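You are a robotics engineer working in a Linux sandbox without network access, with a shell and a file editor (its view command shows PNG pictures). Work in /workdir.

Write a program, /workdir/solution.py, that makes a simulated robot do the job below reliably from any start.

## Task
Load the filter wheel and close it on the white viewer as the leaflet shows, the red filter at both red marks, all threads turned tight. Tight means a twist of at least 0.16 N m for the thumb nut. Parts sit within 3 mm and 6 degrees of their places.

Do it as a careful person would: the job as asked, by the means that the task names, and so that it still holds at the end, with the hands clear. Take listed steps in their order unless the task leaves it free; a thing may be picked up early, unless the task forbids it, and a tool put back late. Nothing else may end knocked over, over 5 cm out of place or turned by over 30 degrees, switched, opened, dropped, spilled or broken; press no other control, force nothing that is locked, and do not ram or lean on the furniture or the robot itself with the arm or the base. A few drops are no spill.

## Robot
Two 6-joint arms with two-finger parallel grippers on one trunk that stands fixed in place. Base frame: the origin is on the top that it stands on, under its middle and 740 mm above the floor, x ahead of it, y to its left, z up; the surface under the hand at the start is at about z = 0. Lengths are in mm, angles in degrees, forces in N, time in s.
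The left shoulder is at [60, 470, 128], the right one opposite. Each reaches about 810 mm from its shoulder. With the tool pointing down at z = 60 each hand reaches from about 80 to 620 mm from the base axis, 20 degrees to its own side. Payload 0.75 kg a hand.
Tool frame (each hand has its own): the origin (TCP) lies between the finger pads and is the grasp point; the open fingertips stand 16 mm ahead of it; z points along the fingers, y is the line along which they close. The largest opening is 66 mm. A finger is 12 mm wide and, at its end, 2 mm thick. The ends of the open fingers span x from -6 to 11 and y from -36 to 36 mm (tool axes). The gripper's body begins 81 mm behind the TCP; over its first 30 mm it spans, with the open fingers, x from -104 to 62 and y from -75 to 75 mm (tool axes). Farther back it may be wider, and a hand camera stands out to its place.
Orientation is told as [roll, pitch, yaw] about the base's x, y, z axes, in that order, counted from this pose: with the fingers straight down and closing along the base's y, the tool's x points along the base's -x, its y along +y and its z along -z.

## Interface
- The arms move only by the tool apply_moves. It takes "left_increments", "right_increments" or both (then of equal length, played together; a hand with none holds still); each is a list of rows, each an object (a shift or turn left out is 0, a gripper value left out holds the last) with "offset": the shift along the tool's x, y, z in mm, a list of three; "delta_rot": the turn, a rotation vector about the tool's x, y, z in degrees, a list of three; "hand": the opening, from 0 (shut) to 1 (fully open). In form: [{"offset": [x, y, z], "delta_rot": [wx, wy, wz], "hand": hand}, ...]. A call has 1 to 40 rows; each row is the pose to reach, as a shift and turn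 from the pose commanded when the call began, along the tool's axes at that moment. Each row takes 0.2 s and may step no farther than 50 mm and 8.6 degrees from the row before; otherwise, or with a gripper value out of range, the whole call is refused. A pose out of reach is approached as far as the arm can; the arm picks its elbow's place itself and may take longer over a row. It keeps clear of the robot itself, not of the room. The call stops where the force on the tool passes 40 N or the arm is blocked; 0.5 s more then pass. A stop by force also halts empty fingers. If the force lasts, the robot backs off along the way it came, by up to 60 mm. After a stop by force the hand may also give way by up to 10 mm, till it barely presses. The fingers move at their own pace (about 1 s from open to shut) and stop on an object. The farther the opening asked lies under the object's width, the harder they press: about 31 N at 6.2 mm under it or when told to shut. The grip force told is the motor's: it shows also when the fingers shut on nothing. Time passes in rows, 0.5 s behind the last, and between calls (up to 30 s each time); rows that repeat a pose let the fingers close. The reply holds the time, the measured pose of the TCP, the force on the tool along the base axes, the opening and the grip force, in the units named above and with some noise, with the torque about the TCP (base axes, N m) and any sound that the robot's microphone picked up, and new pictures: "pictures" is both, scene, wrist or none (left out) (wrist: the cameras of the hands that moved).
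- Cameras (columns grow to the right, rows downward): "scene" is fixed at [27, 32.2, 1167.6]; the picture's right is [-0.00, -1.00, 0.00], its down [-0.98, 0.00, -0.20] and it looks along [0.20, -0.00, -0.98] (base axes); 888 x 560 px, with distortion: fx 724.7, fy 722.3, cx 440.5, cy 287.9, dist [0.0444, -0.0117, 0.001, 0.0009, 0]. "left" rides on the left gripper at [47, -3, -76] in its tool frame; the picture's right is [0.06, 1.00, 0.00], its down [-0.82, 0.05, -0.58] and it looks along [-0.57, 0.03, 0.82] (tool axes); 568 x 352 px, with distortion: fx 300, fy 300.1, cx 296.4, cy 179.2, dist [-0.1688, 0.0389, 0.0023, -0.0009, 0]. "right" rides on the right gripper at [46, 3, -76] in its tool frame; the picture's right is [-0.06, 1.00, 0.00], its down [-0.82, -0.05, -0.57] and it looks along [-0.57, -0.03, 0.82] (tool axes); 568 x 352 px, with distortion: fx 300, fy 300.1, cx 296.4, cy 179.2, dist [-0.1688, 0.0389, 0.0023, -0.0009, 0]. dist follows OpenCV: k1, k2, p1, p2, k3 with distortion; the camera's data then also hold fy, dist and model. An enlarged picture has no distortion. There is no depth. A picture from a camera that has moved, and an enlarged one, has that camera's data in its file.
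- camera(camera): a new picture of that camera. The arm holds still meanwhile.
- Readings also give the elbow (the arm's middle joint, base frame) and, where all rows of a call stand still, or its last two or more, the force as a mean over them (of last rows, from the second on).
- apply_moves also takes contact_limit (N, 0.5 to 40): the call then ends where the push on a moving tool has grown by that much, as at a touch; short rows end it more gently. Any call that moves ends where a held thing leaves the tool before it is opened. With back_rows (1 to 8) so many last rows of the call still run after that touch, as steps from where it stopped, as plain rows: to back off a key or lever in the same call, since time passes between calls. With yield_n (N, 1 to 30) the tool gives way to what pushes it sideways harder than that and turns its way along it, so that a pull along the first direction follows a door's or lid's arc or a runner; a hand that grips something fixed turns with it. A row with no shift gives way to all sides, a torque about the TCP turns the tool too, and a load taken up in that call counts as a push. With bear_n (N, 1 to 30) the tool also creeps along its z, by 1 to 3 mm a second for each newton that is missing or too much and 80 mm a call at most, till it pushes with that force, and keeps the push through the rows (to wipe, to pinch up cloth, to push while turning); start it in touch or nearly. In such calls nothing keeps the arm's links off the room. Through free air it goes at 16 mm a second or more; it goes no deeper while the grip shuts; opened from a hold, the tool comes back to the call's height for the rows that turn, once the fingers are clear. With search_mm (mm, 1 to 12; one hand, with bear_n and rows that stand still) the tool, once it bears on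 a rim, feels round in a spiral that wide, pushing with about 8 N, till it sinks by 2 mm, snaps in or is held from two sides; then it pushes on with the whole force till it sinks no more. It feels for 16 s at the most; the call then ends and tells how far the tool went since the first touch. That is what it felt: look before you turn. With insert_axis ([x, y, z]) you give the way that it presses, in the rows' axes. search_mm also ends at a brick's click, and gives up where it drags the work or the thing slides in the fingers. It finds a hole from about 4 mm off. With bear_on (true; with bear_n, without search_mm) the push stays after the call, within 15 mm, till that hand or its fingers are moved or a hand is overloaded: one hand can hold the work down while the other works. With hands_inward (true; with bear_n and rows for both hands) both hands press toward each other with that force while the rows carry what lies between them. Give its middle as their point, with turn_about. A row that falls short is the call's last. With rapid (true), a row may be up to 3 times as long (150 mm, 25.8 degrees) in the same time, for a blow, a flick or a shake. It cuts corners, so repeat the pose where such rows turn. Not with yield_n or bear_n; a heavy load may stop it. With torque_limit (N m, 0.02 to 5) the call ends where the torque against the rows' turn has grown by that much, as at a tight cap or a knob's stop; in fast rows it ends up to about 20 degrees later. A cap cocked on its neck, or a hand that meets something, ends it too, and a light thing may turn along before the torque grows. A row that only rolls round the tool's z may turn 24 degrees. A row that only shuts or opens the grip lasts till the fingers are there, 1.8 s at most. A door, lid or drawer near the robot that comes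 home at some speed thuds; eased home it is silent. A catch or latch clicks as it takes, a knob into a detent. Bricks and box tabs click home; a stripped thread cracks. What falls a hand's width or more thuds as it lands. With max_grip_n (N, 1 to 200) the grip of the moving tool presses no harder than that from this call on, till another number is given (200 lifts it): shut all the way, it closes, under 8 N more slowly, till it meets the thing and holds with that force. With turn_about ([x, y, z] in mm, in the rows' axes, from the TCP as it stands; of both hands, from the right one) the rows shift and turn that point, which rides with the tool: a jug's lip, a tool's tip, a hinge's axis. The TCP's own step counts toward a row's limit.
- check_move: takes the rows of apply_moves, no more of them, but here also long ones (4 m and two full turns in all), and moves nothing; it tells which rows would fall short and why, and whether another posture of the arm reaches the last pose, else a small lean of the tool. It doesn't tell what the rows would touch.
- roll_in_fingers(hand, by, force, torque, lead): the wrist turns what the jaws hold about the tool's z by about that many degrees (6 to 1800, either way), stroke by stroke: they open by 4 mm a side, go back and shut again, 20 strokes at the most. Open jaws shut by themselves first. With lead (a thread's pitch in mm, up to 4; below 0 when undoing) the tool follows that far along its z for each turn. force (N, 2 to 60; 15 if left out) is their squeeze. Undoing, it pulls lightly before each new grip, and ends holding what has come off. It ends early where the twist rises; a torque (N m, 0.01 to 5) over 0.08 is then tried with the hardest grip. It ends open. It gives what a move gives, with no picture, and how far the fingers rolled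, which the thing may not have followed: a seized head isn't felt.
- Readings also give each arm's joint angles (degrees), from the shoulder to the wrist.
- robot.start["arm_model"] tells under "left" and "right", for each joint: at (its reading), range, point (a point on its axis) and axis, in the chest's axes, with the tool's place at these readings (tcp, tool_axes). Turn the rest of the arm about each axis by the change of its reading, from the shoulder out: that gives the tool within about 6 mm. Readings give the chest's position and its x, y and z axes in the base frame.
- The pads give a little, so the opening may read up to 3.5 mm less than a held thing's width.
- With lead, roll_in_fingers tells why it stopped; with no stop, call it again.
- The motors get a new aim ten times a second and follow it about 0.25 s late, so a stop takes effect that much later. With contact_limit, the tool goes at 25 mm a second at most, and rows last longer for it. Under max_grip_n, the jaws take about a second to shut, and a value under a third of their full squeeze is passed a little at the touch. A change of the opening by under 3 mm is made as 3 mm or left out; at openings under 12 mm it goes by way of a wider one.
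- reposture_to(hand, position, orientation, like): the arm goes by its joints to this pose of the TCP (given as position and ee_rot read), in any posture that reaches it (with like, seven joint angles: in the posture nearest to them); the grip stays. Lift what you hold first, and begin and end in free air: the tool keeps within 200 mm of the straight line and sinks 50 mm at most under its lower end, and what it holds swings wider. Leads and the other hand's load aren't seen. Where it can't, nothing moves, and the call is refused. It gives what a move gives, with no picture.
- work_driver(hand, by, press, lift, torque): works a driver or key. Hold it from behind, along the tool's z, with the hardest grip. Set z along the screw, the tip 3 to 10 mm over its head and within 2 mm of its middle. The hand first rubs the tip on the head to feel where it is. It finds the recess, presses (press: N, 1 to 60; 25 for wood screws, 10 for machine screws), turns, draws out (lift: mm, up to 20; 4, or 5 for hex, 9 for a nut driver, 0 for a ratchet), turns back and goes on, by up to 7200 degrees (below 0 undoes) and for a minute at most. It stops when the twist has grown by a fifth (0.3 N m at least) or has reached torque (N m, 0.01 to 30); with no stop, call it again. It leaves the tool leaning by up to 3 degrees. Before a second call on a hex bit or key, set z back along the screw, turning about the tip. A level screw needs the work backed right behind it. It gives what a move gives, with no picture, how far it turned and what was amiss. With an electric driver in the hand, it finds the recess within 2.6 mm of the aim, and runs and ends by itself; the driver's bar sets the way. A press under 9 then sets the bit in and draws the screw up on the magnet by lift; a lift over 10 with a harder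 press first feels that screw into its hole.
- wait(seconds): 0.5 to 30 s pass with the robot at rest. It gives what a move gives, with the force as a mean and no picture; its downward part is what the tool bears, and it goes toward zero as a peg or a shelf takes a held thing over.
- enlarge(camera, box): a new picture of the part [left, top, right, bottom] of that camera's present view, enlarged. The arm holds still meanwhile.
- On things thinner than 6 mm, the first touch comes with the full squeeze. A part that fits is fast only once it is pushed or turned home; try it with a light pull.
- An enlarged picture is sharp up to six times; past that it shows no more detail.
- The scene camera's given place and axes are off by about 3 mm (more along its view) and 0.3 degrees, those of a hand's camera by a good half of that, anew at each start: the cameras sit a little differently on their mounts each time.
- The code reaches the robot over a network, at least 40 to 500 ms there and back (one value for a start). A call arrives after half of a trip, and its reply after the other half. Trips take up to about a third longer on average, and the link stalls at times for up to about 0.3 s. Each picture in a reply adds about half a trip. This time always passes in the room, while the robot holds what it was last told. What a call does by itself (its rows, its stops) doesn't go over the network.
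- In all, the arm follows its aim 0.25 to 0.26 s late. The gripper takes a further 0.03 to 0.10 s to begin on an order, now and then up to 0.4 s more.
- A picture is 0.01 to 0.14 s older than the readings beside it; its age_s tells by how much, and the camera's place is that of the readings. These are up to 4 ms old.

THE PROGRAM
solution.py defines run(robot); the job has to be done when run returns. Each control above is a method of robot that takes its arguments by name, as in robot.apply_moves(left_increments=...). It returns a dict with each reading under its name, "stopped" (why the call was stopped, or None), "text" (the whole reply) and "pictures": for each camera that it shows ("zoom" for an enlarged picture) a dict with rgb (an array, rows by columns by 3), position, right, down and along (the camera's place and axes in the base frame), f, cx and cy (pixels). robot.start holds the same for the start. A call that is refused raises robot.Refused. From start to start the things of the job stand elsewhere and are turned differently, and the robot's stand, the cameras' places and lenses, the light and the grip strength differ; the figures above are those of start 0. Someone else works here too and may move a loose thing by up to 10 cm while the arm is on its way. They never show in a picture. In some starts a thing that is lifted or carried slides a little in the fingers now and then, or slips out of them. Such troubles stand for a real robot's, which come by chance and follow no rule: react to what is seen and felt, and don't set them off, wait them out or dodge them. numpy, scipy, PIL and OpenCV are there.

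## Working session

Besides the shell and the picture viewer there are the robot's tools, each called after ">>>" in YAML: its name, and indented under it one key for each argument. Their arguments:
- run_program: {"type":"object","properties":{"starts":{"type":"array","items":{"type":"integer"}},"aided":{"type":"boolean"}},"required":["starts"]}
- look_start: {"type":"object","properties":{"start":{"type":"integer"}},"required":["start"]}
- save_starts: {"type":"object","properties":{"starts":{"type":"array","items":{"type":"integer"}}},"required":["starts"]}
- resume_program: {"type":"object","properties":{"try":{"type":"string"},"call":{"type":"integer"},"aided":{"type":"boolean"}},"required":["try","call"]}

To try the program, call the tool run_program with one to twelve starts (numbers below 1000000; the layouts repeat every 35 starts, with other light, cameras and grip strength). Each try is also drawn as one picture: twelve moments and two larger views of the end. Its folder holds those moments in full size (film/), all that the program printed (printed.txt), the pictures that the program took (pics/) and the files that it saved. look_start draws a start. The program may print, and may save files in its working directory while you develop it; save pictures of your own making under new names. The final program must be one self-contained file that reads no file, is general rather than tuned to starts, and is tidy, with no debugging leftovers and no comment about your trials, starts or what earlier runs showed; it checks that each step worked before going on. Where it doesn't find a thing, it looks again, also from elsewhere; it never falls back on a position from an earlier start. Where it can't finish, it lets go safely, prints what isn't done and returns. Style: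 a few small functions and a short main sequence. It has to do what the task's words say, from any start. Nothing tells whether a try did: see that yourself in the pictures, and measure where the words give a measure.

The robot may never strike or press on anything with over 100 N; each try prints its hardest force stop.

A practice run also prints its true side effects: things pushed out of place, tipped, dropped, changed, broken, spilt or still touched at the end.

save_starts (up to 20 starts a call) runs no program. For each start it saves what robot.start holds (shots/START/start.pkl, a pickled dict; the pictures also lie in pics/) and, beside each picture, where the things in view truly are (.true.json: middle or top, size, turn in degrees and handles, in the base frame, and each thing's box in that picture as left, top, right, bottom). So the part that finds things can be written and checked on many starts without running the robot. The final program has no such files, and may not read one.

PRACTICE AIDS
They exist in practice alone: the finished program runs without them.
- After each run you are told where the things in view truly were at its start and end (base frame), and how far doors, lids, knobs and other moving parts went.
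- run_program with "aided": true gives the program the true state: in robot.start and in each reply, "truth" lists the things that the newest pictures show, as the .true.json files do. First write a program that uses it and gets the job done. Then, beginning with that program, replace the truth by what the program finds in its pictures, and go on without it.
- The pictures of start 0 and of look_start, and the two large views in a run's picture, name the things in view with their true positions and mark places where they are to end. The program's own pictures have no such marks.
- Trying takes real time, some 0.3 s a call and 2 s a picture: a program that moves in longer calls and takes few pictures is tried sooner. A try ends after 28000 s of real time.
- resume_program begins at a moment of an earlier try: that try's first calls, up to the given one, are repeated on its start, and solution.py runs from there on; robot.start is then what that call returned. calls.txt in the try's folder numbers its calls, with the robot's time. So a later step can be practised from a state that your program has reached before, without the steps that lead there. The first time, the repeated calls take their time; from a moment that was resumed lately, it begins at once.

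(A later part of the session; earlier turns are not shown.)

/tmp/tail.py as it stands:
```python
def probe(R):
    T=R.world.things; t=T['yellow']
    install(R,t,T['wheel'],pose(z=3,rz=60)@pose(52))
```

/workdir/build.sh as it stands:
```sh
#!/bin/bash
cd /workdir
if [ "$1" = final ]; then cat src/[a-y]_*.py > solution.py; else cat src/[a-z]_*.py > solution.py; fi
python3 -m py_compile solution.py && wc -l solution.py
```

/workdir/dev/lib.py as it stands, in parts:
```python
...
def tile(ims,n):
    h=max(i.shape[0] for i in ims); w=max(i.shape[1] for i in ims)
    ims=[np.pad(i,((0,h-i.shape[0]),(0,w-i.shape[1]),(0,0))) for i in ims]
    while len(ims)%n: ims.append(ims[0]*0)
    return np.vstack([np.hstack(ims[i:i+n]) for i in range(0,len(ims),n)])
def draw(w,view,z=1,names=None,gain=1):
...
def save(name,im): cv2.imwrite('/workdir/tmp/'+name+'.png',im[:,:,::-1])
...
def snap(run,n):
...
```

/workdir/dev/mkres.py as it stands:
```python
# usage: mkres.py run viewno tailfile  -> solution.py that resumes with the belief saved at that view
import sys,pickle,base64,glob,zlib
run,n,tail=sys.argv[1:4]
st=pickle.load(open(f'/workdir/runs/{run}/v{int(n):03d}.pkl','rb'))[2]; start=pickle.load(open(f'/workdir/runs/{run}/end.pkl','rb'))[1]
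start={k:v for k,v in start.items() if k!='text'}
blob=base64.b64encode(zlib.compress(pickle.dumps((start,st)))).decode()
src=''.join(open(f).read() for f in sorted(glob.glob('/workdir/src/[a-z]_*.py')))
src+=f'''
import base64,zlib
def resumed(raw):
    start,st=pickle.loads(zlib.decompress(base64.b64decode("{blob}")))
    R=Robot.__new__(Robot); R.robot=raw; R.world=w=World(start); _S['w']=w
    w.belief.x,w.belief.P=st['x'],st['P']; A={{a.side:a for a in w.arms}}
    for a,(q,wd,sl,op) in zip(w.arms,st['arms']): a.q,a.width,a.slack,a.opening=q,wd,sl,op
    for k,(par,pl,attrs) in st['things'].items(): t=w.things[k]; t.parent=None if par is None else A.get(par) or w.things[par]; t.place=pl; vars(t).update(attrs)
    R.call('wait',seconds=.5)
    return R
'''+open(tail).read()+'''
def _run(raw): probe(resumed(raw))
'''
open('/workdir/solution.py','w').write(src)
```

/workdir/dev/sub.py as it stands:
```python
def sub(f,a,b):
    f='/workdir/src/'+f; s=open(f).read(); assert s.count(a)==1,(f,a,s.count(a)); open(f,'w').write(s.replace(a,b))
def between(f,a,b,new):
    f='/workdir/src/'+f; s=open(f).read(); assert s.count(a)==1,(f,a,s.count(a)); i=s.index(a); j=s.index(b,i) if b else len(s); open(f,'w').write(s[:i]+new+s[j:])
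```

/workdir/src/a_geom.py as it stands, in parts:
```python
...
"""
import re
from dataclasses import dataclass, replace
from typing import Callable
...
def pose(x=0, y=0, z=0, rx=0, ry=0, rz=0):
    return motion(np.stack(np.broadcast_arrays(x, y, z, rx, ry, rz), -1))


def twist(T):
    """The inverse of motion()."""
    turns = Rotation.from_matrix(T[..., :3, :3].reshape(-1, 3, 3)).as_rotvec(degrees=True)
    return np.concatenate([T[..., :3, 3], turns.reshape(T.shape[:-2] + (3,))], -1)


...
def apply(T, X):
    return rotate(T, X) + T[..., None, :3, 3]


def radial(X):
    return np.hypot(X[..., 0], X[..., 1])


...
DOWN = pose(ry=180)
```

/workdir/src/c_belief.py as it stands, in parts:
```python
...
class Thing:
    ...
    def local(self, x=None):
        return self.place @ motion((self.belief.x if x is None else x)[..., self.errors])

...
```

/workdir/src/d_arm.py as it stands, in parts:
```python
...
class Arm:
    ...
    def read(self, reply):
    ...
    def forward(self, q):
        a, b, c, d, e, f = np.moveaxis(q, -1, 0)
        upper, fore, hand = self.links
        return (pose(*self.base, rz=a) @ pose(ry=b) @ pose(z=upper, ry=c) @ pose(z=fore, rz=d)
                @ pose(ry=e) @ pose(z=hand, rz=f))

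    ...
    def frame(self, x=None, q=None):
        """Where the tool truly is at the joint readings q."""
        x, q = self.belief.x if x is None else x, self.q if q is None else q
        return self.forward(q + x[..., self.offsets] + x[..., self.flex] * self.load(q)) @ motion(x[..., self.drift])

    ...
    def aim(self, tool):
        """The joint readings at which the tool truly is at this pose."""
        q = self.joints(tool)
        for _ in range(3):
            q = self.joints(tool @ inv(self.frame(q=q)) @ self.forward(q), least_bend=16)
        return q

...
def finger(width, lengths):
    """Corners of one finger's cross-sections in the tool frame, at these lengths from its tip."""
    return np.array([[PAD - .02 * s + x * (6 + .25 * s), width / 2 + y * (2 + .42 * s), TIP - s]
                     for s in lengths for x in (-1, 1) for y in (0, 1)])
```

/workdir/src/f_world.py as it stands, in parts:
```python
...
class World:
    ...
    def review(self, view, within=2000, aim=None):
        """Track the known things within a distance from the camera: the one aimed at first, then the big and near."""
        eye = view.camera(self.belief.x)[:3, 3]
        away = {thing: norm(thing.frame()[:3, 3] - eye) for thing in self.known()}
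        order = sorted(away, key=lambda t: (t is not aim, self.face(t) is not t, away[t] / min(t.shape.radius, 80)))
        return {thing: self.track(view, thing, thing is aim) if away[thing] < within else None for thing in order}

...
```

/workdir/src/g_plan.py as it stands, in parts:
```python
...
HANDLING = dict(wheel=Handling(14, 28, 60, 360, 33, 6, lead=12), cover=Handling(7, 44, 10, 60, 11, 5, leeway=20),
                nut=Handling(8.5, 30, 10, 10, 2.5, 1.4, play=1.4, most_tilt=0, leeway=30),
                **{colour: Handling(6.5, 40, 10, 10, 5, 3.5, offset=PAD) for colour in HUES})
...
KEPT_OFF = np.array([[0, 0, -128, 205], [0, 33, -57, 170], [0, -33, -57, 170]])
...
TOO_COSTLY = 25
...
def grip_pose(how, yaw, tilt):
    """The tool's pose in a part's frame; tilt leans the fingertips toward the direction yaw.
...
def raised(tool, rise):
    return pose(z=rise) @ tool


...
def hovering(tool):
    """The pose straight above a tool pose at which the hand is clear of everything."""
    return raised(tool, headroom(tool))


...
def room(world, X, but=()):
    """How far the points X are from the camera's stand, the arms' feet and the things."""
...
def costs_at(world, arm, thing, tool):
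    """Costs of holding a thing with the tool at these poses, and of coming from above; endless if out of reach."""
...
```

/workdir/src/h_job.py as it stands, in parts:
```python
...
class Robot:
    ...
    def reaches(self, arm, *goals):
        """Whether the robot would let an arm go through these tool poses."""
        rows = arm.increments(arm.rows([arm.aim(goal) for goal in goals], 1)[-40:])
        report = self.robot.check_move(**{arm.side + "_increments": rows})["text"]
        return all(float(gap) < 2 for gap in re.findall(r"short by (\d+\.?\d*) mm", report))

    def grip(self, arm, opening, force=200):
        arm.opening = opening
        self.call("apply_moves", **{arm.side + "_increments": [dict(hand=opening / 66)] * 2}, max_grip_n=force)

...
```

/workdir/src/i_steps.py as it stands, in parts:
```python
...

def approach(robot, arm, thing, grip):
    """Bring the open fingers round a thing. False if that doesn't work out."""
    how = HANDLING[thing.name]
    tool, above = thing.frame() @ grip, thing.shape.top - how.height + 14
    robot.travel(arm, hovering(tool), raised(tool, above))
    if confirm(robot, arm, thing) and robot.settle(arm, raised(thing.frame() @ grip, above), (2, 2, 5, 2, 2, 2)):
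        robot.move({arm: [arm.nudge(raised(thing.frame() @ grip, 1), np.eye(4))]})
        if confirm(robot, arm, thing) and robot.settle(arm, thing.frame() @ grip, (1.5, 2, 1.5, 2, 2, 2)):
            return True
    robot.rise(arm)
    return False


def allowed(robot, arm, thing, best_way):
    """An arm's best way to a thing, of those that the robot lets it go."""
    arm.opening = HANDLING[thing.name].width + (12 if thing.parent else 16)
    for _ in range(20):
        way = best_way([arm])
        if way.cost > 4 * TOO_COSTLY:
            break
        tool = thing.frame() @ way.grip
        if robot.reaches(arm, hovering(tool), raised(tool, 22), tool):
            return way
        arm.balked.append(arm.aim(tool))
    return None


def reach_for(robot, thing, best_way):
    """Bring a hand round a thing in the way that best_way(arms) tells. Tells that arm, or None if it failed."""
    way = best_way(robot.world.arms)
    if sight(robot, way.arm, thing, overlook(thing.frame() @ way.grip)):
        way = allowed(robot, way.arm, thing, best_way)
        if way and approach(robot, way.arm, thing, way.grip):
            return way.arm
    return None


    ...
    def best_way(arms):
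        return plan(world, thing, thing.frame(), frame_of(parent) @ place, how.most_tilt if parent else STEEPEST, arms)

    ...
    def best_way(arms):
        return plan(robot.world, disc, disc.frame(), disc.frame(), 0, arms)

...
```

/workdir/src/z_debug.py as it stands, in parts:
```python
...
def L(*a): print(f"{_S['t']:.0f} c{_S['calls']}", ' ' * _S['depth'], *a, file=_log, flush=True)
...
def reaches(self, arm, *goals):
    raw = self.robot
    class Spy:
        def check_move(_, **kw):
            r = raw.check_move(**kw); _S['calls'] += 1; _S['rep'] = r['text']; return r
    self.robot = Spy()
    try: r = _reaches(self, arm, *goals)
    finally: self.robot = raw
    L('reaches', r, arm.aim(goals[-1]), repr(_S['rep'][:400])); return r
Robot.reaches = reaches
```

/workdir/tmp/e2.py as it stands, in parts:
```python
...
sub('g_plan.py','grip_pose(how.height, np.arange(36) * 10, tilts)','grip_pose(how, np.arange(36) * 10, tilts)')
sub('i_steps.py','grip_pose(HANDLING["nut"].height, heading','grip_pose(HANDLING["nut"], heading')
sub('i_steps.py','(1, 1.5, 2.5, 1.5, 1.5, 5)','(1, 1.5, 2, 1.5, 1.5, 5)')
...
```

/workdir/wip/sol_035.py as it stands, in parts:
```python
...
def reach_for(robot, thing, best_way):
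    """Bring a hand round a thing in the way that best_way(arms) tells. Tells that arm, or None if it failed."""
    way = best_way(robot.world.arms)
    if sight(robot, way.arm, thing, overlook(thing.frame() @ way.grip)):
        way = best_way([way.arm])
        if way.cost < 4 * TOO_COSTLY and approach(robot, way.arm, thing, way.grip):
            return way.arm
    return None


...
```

```bash
cd /workdir && grep -E "reaches" runs/039_start127/log.txt | sed -E 's/ +/ /g' | cut -c1-70 | paste -sd'|' | cut -c1-1500; grep -m1 reaches runs/039_start127/log.txt | cut -c60-; cat > dev/t15.py <<'EOF'
exec(open('/workdir/dev/lib.py').read())
w,v=snap('039_start127',1); w.review(v); t=w.things['yellow']; arm=w.arms[0]; how=HANDLING['yellow']
tilts=np.arange(0,51,5)[:,None]; grips=grip_pose(how,np.arange(36)*10,tilts); tool=t.frame()@grips
c=costs_at(w,arm,t,tool); q=arm.aim(tool)
for i in np.argsort(c.ravel())[:400]:
    a,b=np.unravel_index(i,c.shape)
    if c[a,b]<400 and (a<3 or i%5==0): print(a*5,q[a,b].round(),round(c[a,b],1), (norm(apply(arm.forward(q[a,b]),KEPT_OFF[:,:3])-arm.base*[1,1,0],axis=-1)-KEPT_OFF[:,3]).round())
EOF
python3 dev/t15.py | head -24
```

```text
154 c4 reaches False [-50.4 7. 134.4 -10.8 66.3 167.2] "left hand woul|154 c5 reaches False [-50.4 7. 134.4 -10.8 66.3 167.2] "left hand woul|154 c6 reaches False [-43.2 14.1 131.2 -15.1 71.9 167.2] "left hand wo|154 c7 reaches False [-50.4 7. 134.4 -10.8 66.3 167.2] "left hand woul|154 c8 reaches False [-43.2 14.1 131.2 -15.1 71.9 167.2] "left hand wo
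] "left hand would fall short: row 6, 7 (row 6: the arm would meet the robot's body; short by 6.0 mm and 0.0 degrees; no clear posture reaches the last pose from here; it does with the tool turned by [11.0, -7.0, -7.0] degrees about the base axes)"
40 [-44.  14. 131. -15.  72. 167.] 56.9 [34. 29. -5.]
0 [-65. -17. 149.  -0.  48.  -3.] 118.5 [ -3. -11.  -7.]
0 [-65. -17. 149.  -0.  48.   7.] 141.6 [ -3.  -6. -12.]
20 [-54.  -2. 139.  -9.  60. 163.] 155.9 [ 19.  17. -12.]
35 [-40.   9. 135. -18.  67. 163.] 261.7 [ 24.  26. -15.]
0 [-65. -17. 149.  -1.  48. -13.] 268.7 [ -3. -16.  -2.]
5 [-65. -22. 152.  -0.  45.  -4.] 270.9 [-11. -15. -12.]
0 [-65. -17. 149.  -0.  48.  17.] 320.1 [ -3.  -1. -17.]
5 [-64. -22. 152.  -1.  45.   9.] 327.2 [-11. -10. -17.]
```

```bash
cd /workdir && cat > /tmp/e6.py <<'EOF'
exec(open('/workdir/dev/sub.py').read())
between('i_steps.py', '''def allowed(''', '''def reach_for(''', '')
sub('i_steps.py', '''        way = allowed(robot, way.arm, thing, best_way)
        if way and approach(''', '''        way = best_way([way.arm])
        if way.cost < 4 * TOO_COSTLY and approach(''')
sub('i_steps.py', '''def approach(''', '''def eased(robot, arm, thing, grip):
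    """A grip, shifted away from the arm's foot if the robot would not let the hand so near to it."""
    outward = (thing.frame()[:2, 3] - arm.base[:2]) / radial(thing.frame()[:3, 3] - arm.base)
    for shift in (0, 1.5, 3, 4.5):
        tool = pose(*(shift - 1) * outward) @ thing.frame() @ grip
        if robot.reaches(arm, hovering(tool), raised(tool, 22), tool):
            return inv(thing.frame()) @ pose(*shift * outward) @ thing.frame() @ grip
    return grip


def approach(''')
sub('i_steps.py', '''    how = HANDLING[thing.name]
    tool, above =''', '''    how = HANDLING[thing.name]
    arm.opening = how.width + (12 if thing.parent else 16)
    grip = eased(robot, arm, thing, grip)
    tool, above =''')
EOF
python3 /tmp/e6.py; python3 dev/mkres.py 035_start127 27 /tmp/tail.py
```

```text
(no output)
```

>>> resume_program:
  try: "035_start127"
  call: 75

```text
start 127: the program ran to its end; ended at 227 s after 54 calls; force stops 0; side effects: none; picture: runs/040_start127/film.png
truly, at the start (base frame, mm): filter viewer middle [373.0, 11.0, 44.0], turned -111.0 degrees; filter wheel middle [361.0, 223.0, 15.0], turned -94.0 degrees; red filter middle [284.0, -386.0, 8.0], turned -162.0 degrees; yellow filter middle [118.0, 348.0, 8.0], turned 84.0 degrees; blue filter middle [393.0, 465.0, 8.0], turned 166.0 degrees; orange filter middle [403.0, -508.0, 8.0], turned -164.0 degrees; green filter middle [122.0, -176.0, 8.0], turned -102.0 degrees; purple filter middle [188.0, -114.0, 8.0], turned 167.0 degrees; wheel cover middle [470.0, -320.0, 8.0], turned 14.0 degrees; thumb nut middle [498.0, 381.0, 9.0], turned -127.0 degrees; leaflet middle [610.0, 58.0, 133.0], turned -88.0 degrees
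truly, at the end (base frame, mm): filter viewer middle [373.0, 11.0, 44.0], turned -111.0 degrees; filter wheel middle [373.0, 11.0, 57.0], turned -116.0 degrees; red filter middle [284.0, -386.0, 8.0], turned -162.0 degrees; yellow filter middle [330.0, -19.0, 53.0], turned -78.0 degrees; blue filter middle [377.0, -41.0, 53.0], turned 90.0 degrees; orange filter middle [403.0, -508.0, 8.0], turned -164.0 degrees; green filter middle [122.0, -176.0, 8.0], turned -102.0 degrees; purple filter middle [188.0, -114.0, 8.0], turned 167.0 degrees; wheel cover middle [470.0, -320.0, 8.0], turned 14.0 degrees; thumb nut middle [498.0, 381.0, 9.0], turned -127.0 degrees; leaflet middle [610.0, 58.0, 133.0], turned -88.0 degrees
```

```bash
cd /workdir && grep -E "reaches|settle|TROUBLE|width|TEXT" runs/040_start127/log.txt | sed -E 's/ +/ /g' | cut -c1-190 | head -30
```

```text
154 c4 reaches False [-50.2 6.8 134.7 -10.8 66.3 167.2] "left hand would fall short: row 6, 7 (row 6: the arm would meet the robot's body; short by 12.0 mm and 0.0 degrees; no clear posture 
154 c5 reaches False [-50.3 7. 134.4 -10.9 66.3 167.1] "left hand would fall short: row 6, 7 (row 6: the arm would meet the robot's body; short by 6.0 mm and 0.0 degrees; no clear posture re
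154 c6 reaches False [-50.4 7.3 134.1 -10.9 66.4 167.1] "left hand would fall short: row 7 (row 7: the arm would meet the robot's body; short by 16.0 mm and 0.0 degrees; no clear posture rea
154 c7 reaches True [-50.5 7.5 133.8 -11. 66.4 167. ] 'every row is in reach'
159 c9 settle 0 [-0.8 -1.2 0.1 -0.7 0.1 -0.6]
161 c11 settle 0 [-0.3 0.6 0.2 0.2 -0.4 -0. ]
163 c12 width 38.7 q [-51.6 8.1 133.6 -10.8 66.6 166.8]
186 c24 reaches True [-38.4 37.4 82.6 -0.7 54. 1.9] 'every row is in reach'
189 c26 settle 0 [-1.3 -1.5 0.2 0.1 0.1 0.3]
192 c28 settle 0 [ 0.1 -0.1 -0.1 0.2 0.1 -0.1]
194 c29 width 38.7 q [-38.2 37.4 82.6 -1.1 54. 2.1]
```

```bash
cd /workdir && cat > /tmp/e7.py <<'EOF'
exec(open('/workdir/dev/sub.py').read())
between('h_job.py', '''        report = self.robot.check_move''', '''    def grip(''', '''        return "fall short" not in self.robot.check_move(**{arm.side + "_increments": rows})["text"]

''')
sub('a_geom.py', 'import re\n', '')
sub('z_debug.py', '''    L('reaches', r, arm.aim(goals[-1]), repr(_S['rep'][:400])); return r''', '''    if not r: L('reaches', r, arm.aim(goals[-1]), repr(_S['rep'][:150]))
    return r''')
EOF
python3 /tmp/e7.py; awk '$1>=178 && $1<=256' runs/035_start123/log.txt | sed -E 's/ +/ /g' | cut -c1-200 | grep -vE "> (carry|sight|lower)|< sight" | head -48
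```

```text
178 c120 mv l [0.32, 0.8, 0.0, -0.56, 0.2, 1.16] miss [-0.31, 0.48, 0.01, 0.21, 0.23, -0.19] F [-0.4, -0.1, 1.0]
179 c121 mv l [0.17, -0.49, 0.0, 0.0, -0.24, 0.0] miss [0.29, -0.36, -0.06, -0.32, -0.13, 0.41] F [1.7, -2.2, -0.7]
180 c122 mv l [-0.08, 0.42, 0.0, 0.0, 0.22, 0.0] miss [0.01, 0.31, 0.07, -0.03, -0.02, -0.04] F [0.1, 1.1, 1.1]
180 c122 settle 5 [ 1.1 -0.1 1.3 0.1 -0.3 -0. ]
180 c122 < approach True
180 c122 > pick_up left yellow
180 c122 > clasp left yellow
181 c123 width 38.9 q [-38.7 -6.9 142.5 -1.4 41.2 5.3]
183 c124 mv l [-0.0, -3.92, -2.0, 0.09, 5.94, -0.12] miss [-0.02, -0.58, 0.05, -0.14, 0.02, 0.23] F [-0.2, 0.1, -5.2]
183 c125 v47 yel 1.00/0/w0.79/b5 [-0.1 0. -0.4 0. -0.1 0. ]
185 c126 mv l [-0.0, -10.29, -11.77, 0.2, 22.1, -0.36] miss [0.2, 0.2, -0.16, 0.02, -0.07, -0.21] F [-0.4, 0.7, -3.0]
188 c127 mv l [-17.67, 67.18, -80.67, 0.51, 14.11, -6.41] miss [0.06, 0.32, 0.28, 0.03, -0.04, 0.04] F [-3.2, 5.7, -1.2]
188 c128 v48 whe 0.93/1/w0.28/b3 [-1.3 -0.2 0.2 0.1 0.1 -0. ] | lea 1.00/0/w0.20/b1 | yel 0.98/1/w0.79/b1 [-0. 0.1 -0. 0.2 0.1 0. ] | blu 0.94/1/w0.57/b1 | vie 0.99/3/w0.23/b1 [-0.2 0. -0.5 0. 0.1 0. 
191 c129 mv l [-0.02, 9.7, -9.2, 0.05, -1.19, -0.03] miss [-0.21, -0.36, -0.89, 0.08, 0.44, 0.19] F [2.8, -3.9, 1.3]
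191 c129 > line_up yellow wheel
191 c130 v49 yel 1.00/0/w0.80/b1 [ 0.1 -0. -0.1 0. -0.1 -0. ] | whe 0.90/6/w0.23/b2 [ 0.7 0.1 1. 0.2 -0.2 0. ] | cov 1.00/1/w0.06/b1 | blu 1.00/1/w0.36/b1 | vie 0.93/1/w0.23/b1 [ 0.1 0. -0.2 0.1 0.1 -
192 c131 mv l [0.19, 0.0, 0.0, -0.11, -0.02, -0.28] miss [-0.18, 0.02, 0.8, 0.02, -0.71, 0.01] F [4.2, -6.2, 1.2]
192 c132 v50 yel 1.00/0/w0.80/b1 [-0. -0. -0. -0. 0. -0.] | whe 0.91/1/w0.23/b2 [-0.1 0. 0.3 0.1 -0.1 -0.2] | cov 1.00/1/w0.05/b0 | blu 0.95/1/w0.38/b1 | vie 0.97/1/w0.24/b0 [ 0. 0. -0.3 0.2 0.1 -0. ]
194 c133 mv l [0.15, 0.0, 0.0, 0.04, 0.01, 0.07] miss [0.01, -0.05, 0.31, -0.03, -0.26, -0.2] F [1.4, -3.3, 0.6]
194 c133 < [-0. 0.1 5. 0.3 0.2 0.2] over 14.9
195 c134 mv l [0.0, 1.89, 0.0, 0.0, 0.0, 0.0] miss [0.09, -0.17, -0.97, -0.06, 0.95, 0.18] F [-2.1, 4.1, 12.1]
195 c135 v51 yel 1.00/2/w0.55/b1 [-0. -0.1 -0.1 0.8 0.6 -0. ] | whe 0.83/11/w0.17/b3 [-0.6 -0.2 0.3 -0.7 0.8 0.5] | blu 0.87/1/w0.37/b1 | vie 0.98/3/w0.22/b1 [ 0.1 0.1 -0.4 0.3 -0.2 0.1]
195 c135 misfit yellow [0.3 3.6] [ 0.1 -0.3 3.1 1.3 0.7 -0.4]
195 c135 circle yellow 0
197 c136 mv l [-0.0, 0.7, 0.0, -0.0, 0.07, -0.0] miss [0.04, -0.42, -0.51, -0.1, 0.25, 0.05] F [-3.7, 6.0, 8.4]
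197 c137 v52 yel 1.00/3/w0.80/b1 [-0.2 0.5 0.4 0.8 0.4 -0. ] | whe 0.83/4/w0.17/b3 [ 0.3 0.2 0.2 -0.5 0.5 -0.1] | cov 0.95/1/w0.04/b1 | blu 0.84/0/w0.36/b1 | vie 0.99/3/w0.22/b1 [ 0.1 0.1 -0.3 0.4 -0.
197 c137 misfit yellow [0.1 4.2] [-0.1 0.1 3.4 2. 1.2 -0.3]
197 c137 circle yellow 2
200 c138 mv l [0.0, 0.7, 0.0, 0.0, -0.02, 0.0] miss [-0.02, -0.4, -0.52, -0.01, 0.35, 0.08] F [2.8, -4.6, 11.7]
200 c139 v53 yel 1.00/0/w0.80/b1 [-0. 0.1 0.2 0.1 0. 0. ] | whe 0.88/3/w0.18/b3 [-0.2 -0.1 0. -0.4 0.5 -0.1] | cov 1.00/1/w0.05/b1 | blu 0.87/0/w0.37/b1 | vie 0.98/3/w0.22/b1 [ 0.1 0.1 -0.3 0.4 -0.2 -
200 c139 misfit yellow [0.5 4.4] [ 0.1 -0.5 3.5 2.2 1.2 -0.3]
200 c139 circle yellow 3
203 c140 mv l [0.0, 0.7, 0.0, -0.0, 0.14, 0.0] miss [0.04, -0.3, -0.77, -0.01, 0.62, 0.03] F [2.7, -2.3, 12.1]
203 c141 v54 yel 1.00/0/w0.80/b1 [-0. 0. 0.1 0.1 0. 0. ] | whe 0.84/3/w0.17/b3 [-0.2 0. 0.2 -0.4 0.4 0.3] | blu 0.84/0/w0.35/b1 | vie 0.96/3/w0.21/b1 [ 0.2 0.1 -0.2 0.4 -0.3 -0. ]
203 c141 misfit yellow [0.5 4.6] [ 0.2 -0.4 3.6 2.5 1.3 -0.6]
203 c141 circle yellow 4
207 c142 mv l [-0.0, 0.7, 0.0, -0.0, 0.12, -0.0] miss [-0.02, -0.28, -0.79, -0.01, 0.55, 0.07] F [3.5, -5.4, 11.1]
207 c143 v55 yel 1.00/0/w0.80/b1 [-0. 0. 0.1 0. 0. 0. ] | whe 0.85/2/w0.17/b3 [-0. -0. 0.2 -0.3 0.4 -0.3] | cov 1.00/1/w0.05/b1 | blu 0.87/0/w0.37/b1 | vie 0.98/2/w0.22/b1 [ 0.1 0.1 -0.3 0.4 -0.2 -0. 
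207 c143 misfit yellow [0.4 4.8] [ 0.1 -0.4 3.6 2.9 1.4 -0.4]
207 c143 < lower False
209 c144 mv l [-0.0, 1.06, -12.94, 0.0, 11.88, -0.06] miss [0.03, 0.62, -0.96, -0.12, 0.84, 0.08] F [-8.3, 11.7, -3.8]
210 c145 mv l [-0.26, -16.57, 29.86, 0.56, -17.03, -0.69] miss [0.1, 0.73, -0.26, -0.01, -0.24, -0.16] F [6.9, -9.3, 1.2]
210 c146 v56 whe 0.91/4/w0.28/b3 [ 1. 0.6 0.5 0.4 -0.4 0. ] | lea 1.00/1/w0.21/b1 | yel 0.97/0/w0.79/b1 [ 0.1 -0. -0.1 0.1 -0.1 -0. ] | blu 0.97/0/w0.57/b1 | vie 0.98/1/w0.22/b1 [-0. -0.1 -0.2 -0. -0.
213 c147 mv l [-0.03, 9.86, -9.45, -0.07, -1.07, 0.29] miss [-0.03, -0.9, 0.64, 0.11, -0.38, -0.14] F [1.2, -0.7, 2.9]
213 c147 > line_up yellow wheel
213 c148 v57 yel 1.00/0/w0.80/b1 [ 0.1 -0. -0. 0. -0.2 0. ] | whe 0.80/7/w0.20/b2 [-0.4 0.2 1.2 0.2 -0.1 0.2] | blu 0.98/0/w0.37/b1 | vie 0.90/0/w0.21/b1 [-0. -0.1 -0. 0. 0.1 0. ]
214 c149 mv l [0.13, 0.0, 0.0, -0.27, -0.41, 0.11] miss [-0.16, 0.26, 0.36, 0.23, 0.18, 0.16] F [-5.0, 7.7, -0.5]
214 c150 v58 yel 1.00/0/w0.80/b1 [-0. -0. -0. -0. 0. -0.] | whe 0.82/4/w0.20/b2 [-0.4 0.1 -0.4 0.3 -0.1 0.1] | blu 0.95/0/w0.39/b1 | vie 0.96/2/w0.22/b0 [-0.1 0. -0.3 0.1 0.1 0.1]
```

```bash
cd /workdir && cat > /tmp/q.py <<'EOF'
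exec(open('/workdir/dev/lib.py').read())
ims=[]
for n in (50,53):
    w,v=snap('035_start123',n); w.review(v); ims.append(draw(w,v,1.3,['yellow','blue'],1.5)); a=w.arms[0]; W=w.things['wheel'].frame()
    T=inv(W)@a.frame(); print('tool in wheel',T[:3,3],'y',T[:3,1],'z',T[:3,2],'held',twist(inv(w.things['yellow'].local())@DOWN))
    P=finger(a.width,(0,8,20)); P=np.vstack([P,P*[1,-1,1]]); X=apply(a.frame(),P); 
    print(room(w,X,but=[w.things['yellow']]).round(1))
save('a',tile(ims,2))
EOF
python3 /tmp/q.py; grep -E "misfit yellow|> pick_up left yellow|width" runs/035_start123/log.txt | sed -E 's/ +/ /g' | tail -16 | cut -c1-90 | head -12
```

```text
tool in wheel [27.96 44.41 41.68] y [-0.5   0.87 -0.  ] z [ 0.09  0.05 -0.99] held [  0.18  -0.23  22.66  -3.34  -4.63 -69.92]
[15.8 15.8 14.5 14.5 24.  24.  18.1 17.4 35.7 35.2 25.2 25.2 15.9 15.9 14.6 14.6 24.1 24.1 21.1 20.8 36.3 36.4 17.2 17.2]
tool in wheel [27.21 45.92 28.8 ] y [-0.5   0.87 -0.  ] z [ 0.07  0.04 -1.  ] held [  0.05   0.04  22.29  -4.15  -6.43 -69.89]
[ 2.8  2.8  1.8  1.8 11.  10.9  9.6  9.6 23.2 23.2 14.2 13.8  2.9  2.9  1.9  1.9 11.  11.   9.7  9.7 23.2 23.3 17.5 17. ]
253 c186 misfit yellow [0.7 4.2] [ 0.2 -0.7 3.8 0.4 0.8 -0.5]
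267 c200 misfit yellow [0.8 4.3] [-0. 0.8 4. 0.9 0.2 0.1]
268 c202 misfit yellow [0.2 4.3] [ 0.2 -0.1 4.1 0.7 0.1 0.2]
271 c204 misfit yellow [0.3 4.3] [ 0.2 -0.3 4.1 0.6 0.1 0.3]
275 c206 misfit yellow [1.4 4.3] [ 0.7 -1.3 4.1 0.3 0.1 0.6]
278 c208 misfit yellow [0.6 4.5] [0.4 0.4 4.3 0.4 0.2 3.2]
302 c222 > pick_up left yellow
304 c223 width 38.9 q [-37. 24.2 104.5 -0.6 48.1 -0.9]
319 c238 misfit yellow [1.1 3.4] [ 0.4 -1. 2. -3.8 -1.2 1. ]
326 c242 misfit yellow [0.2 0. ] [ 0.2 0. -0.1 -0.5 -0.1 40. ]
351 c257 width 38.6 q [-11.9 -2.8 137.9 3.4 44.6 4.1]
385 c283 width 38.4 q [ 64.3 21.7 107.1 2.8 50.2 -3.2]
```

View /workdir/tmp/a.png

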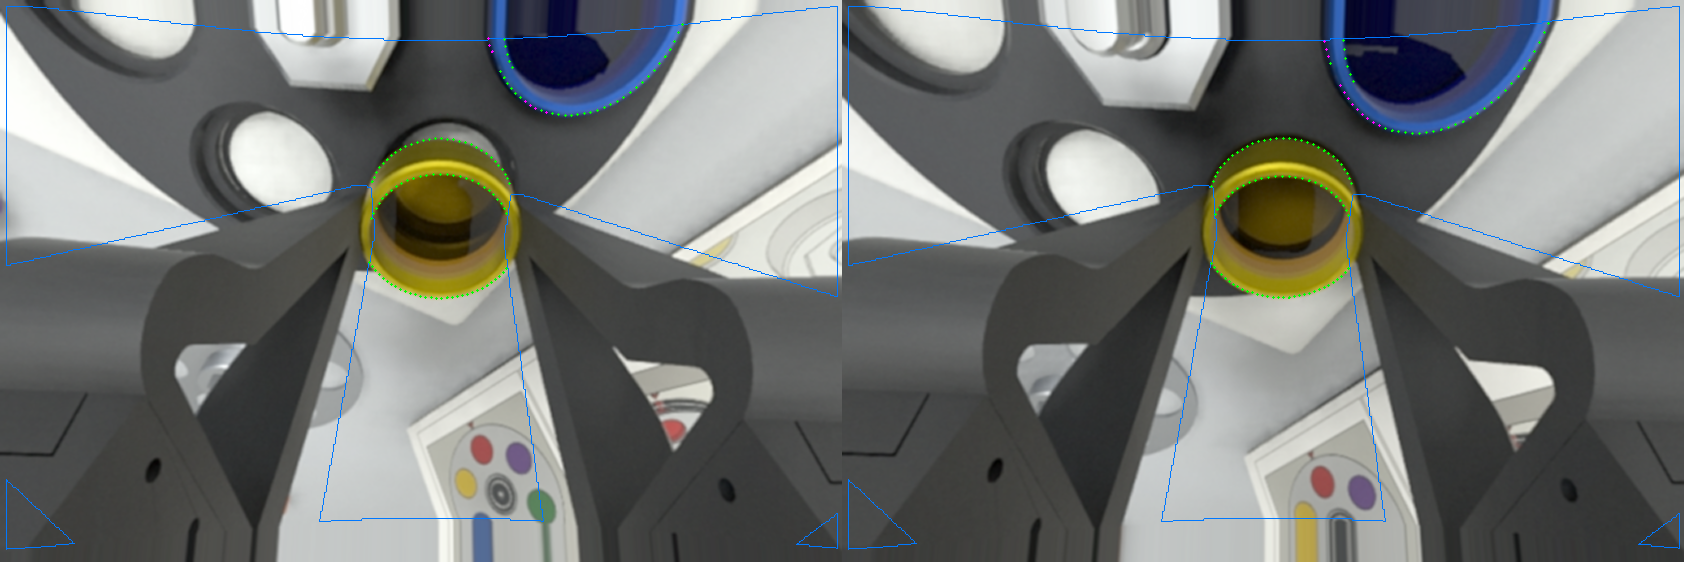

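```bash
cd /workdir && ./build.sh && cp solution.py wip/sol_041.py
```

```text
1556 solution.py
```

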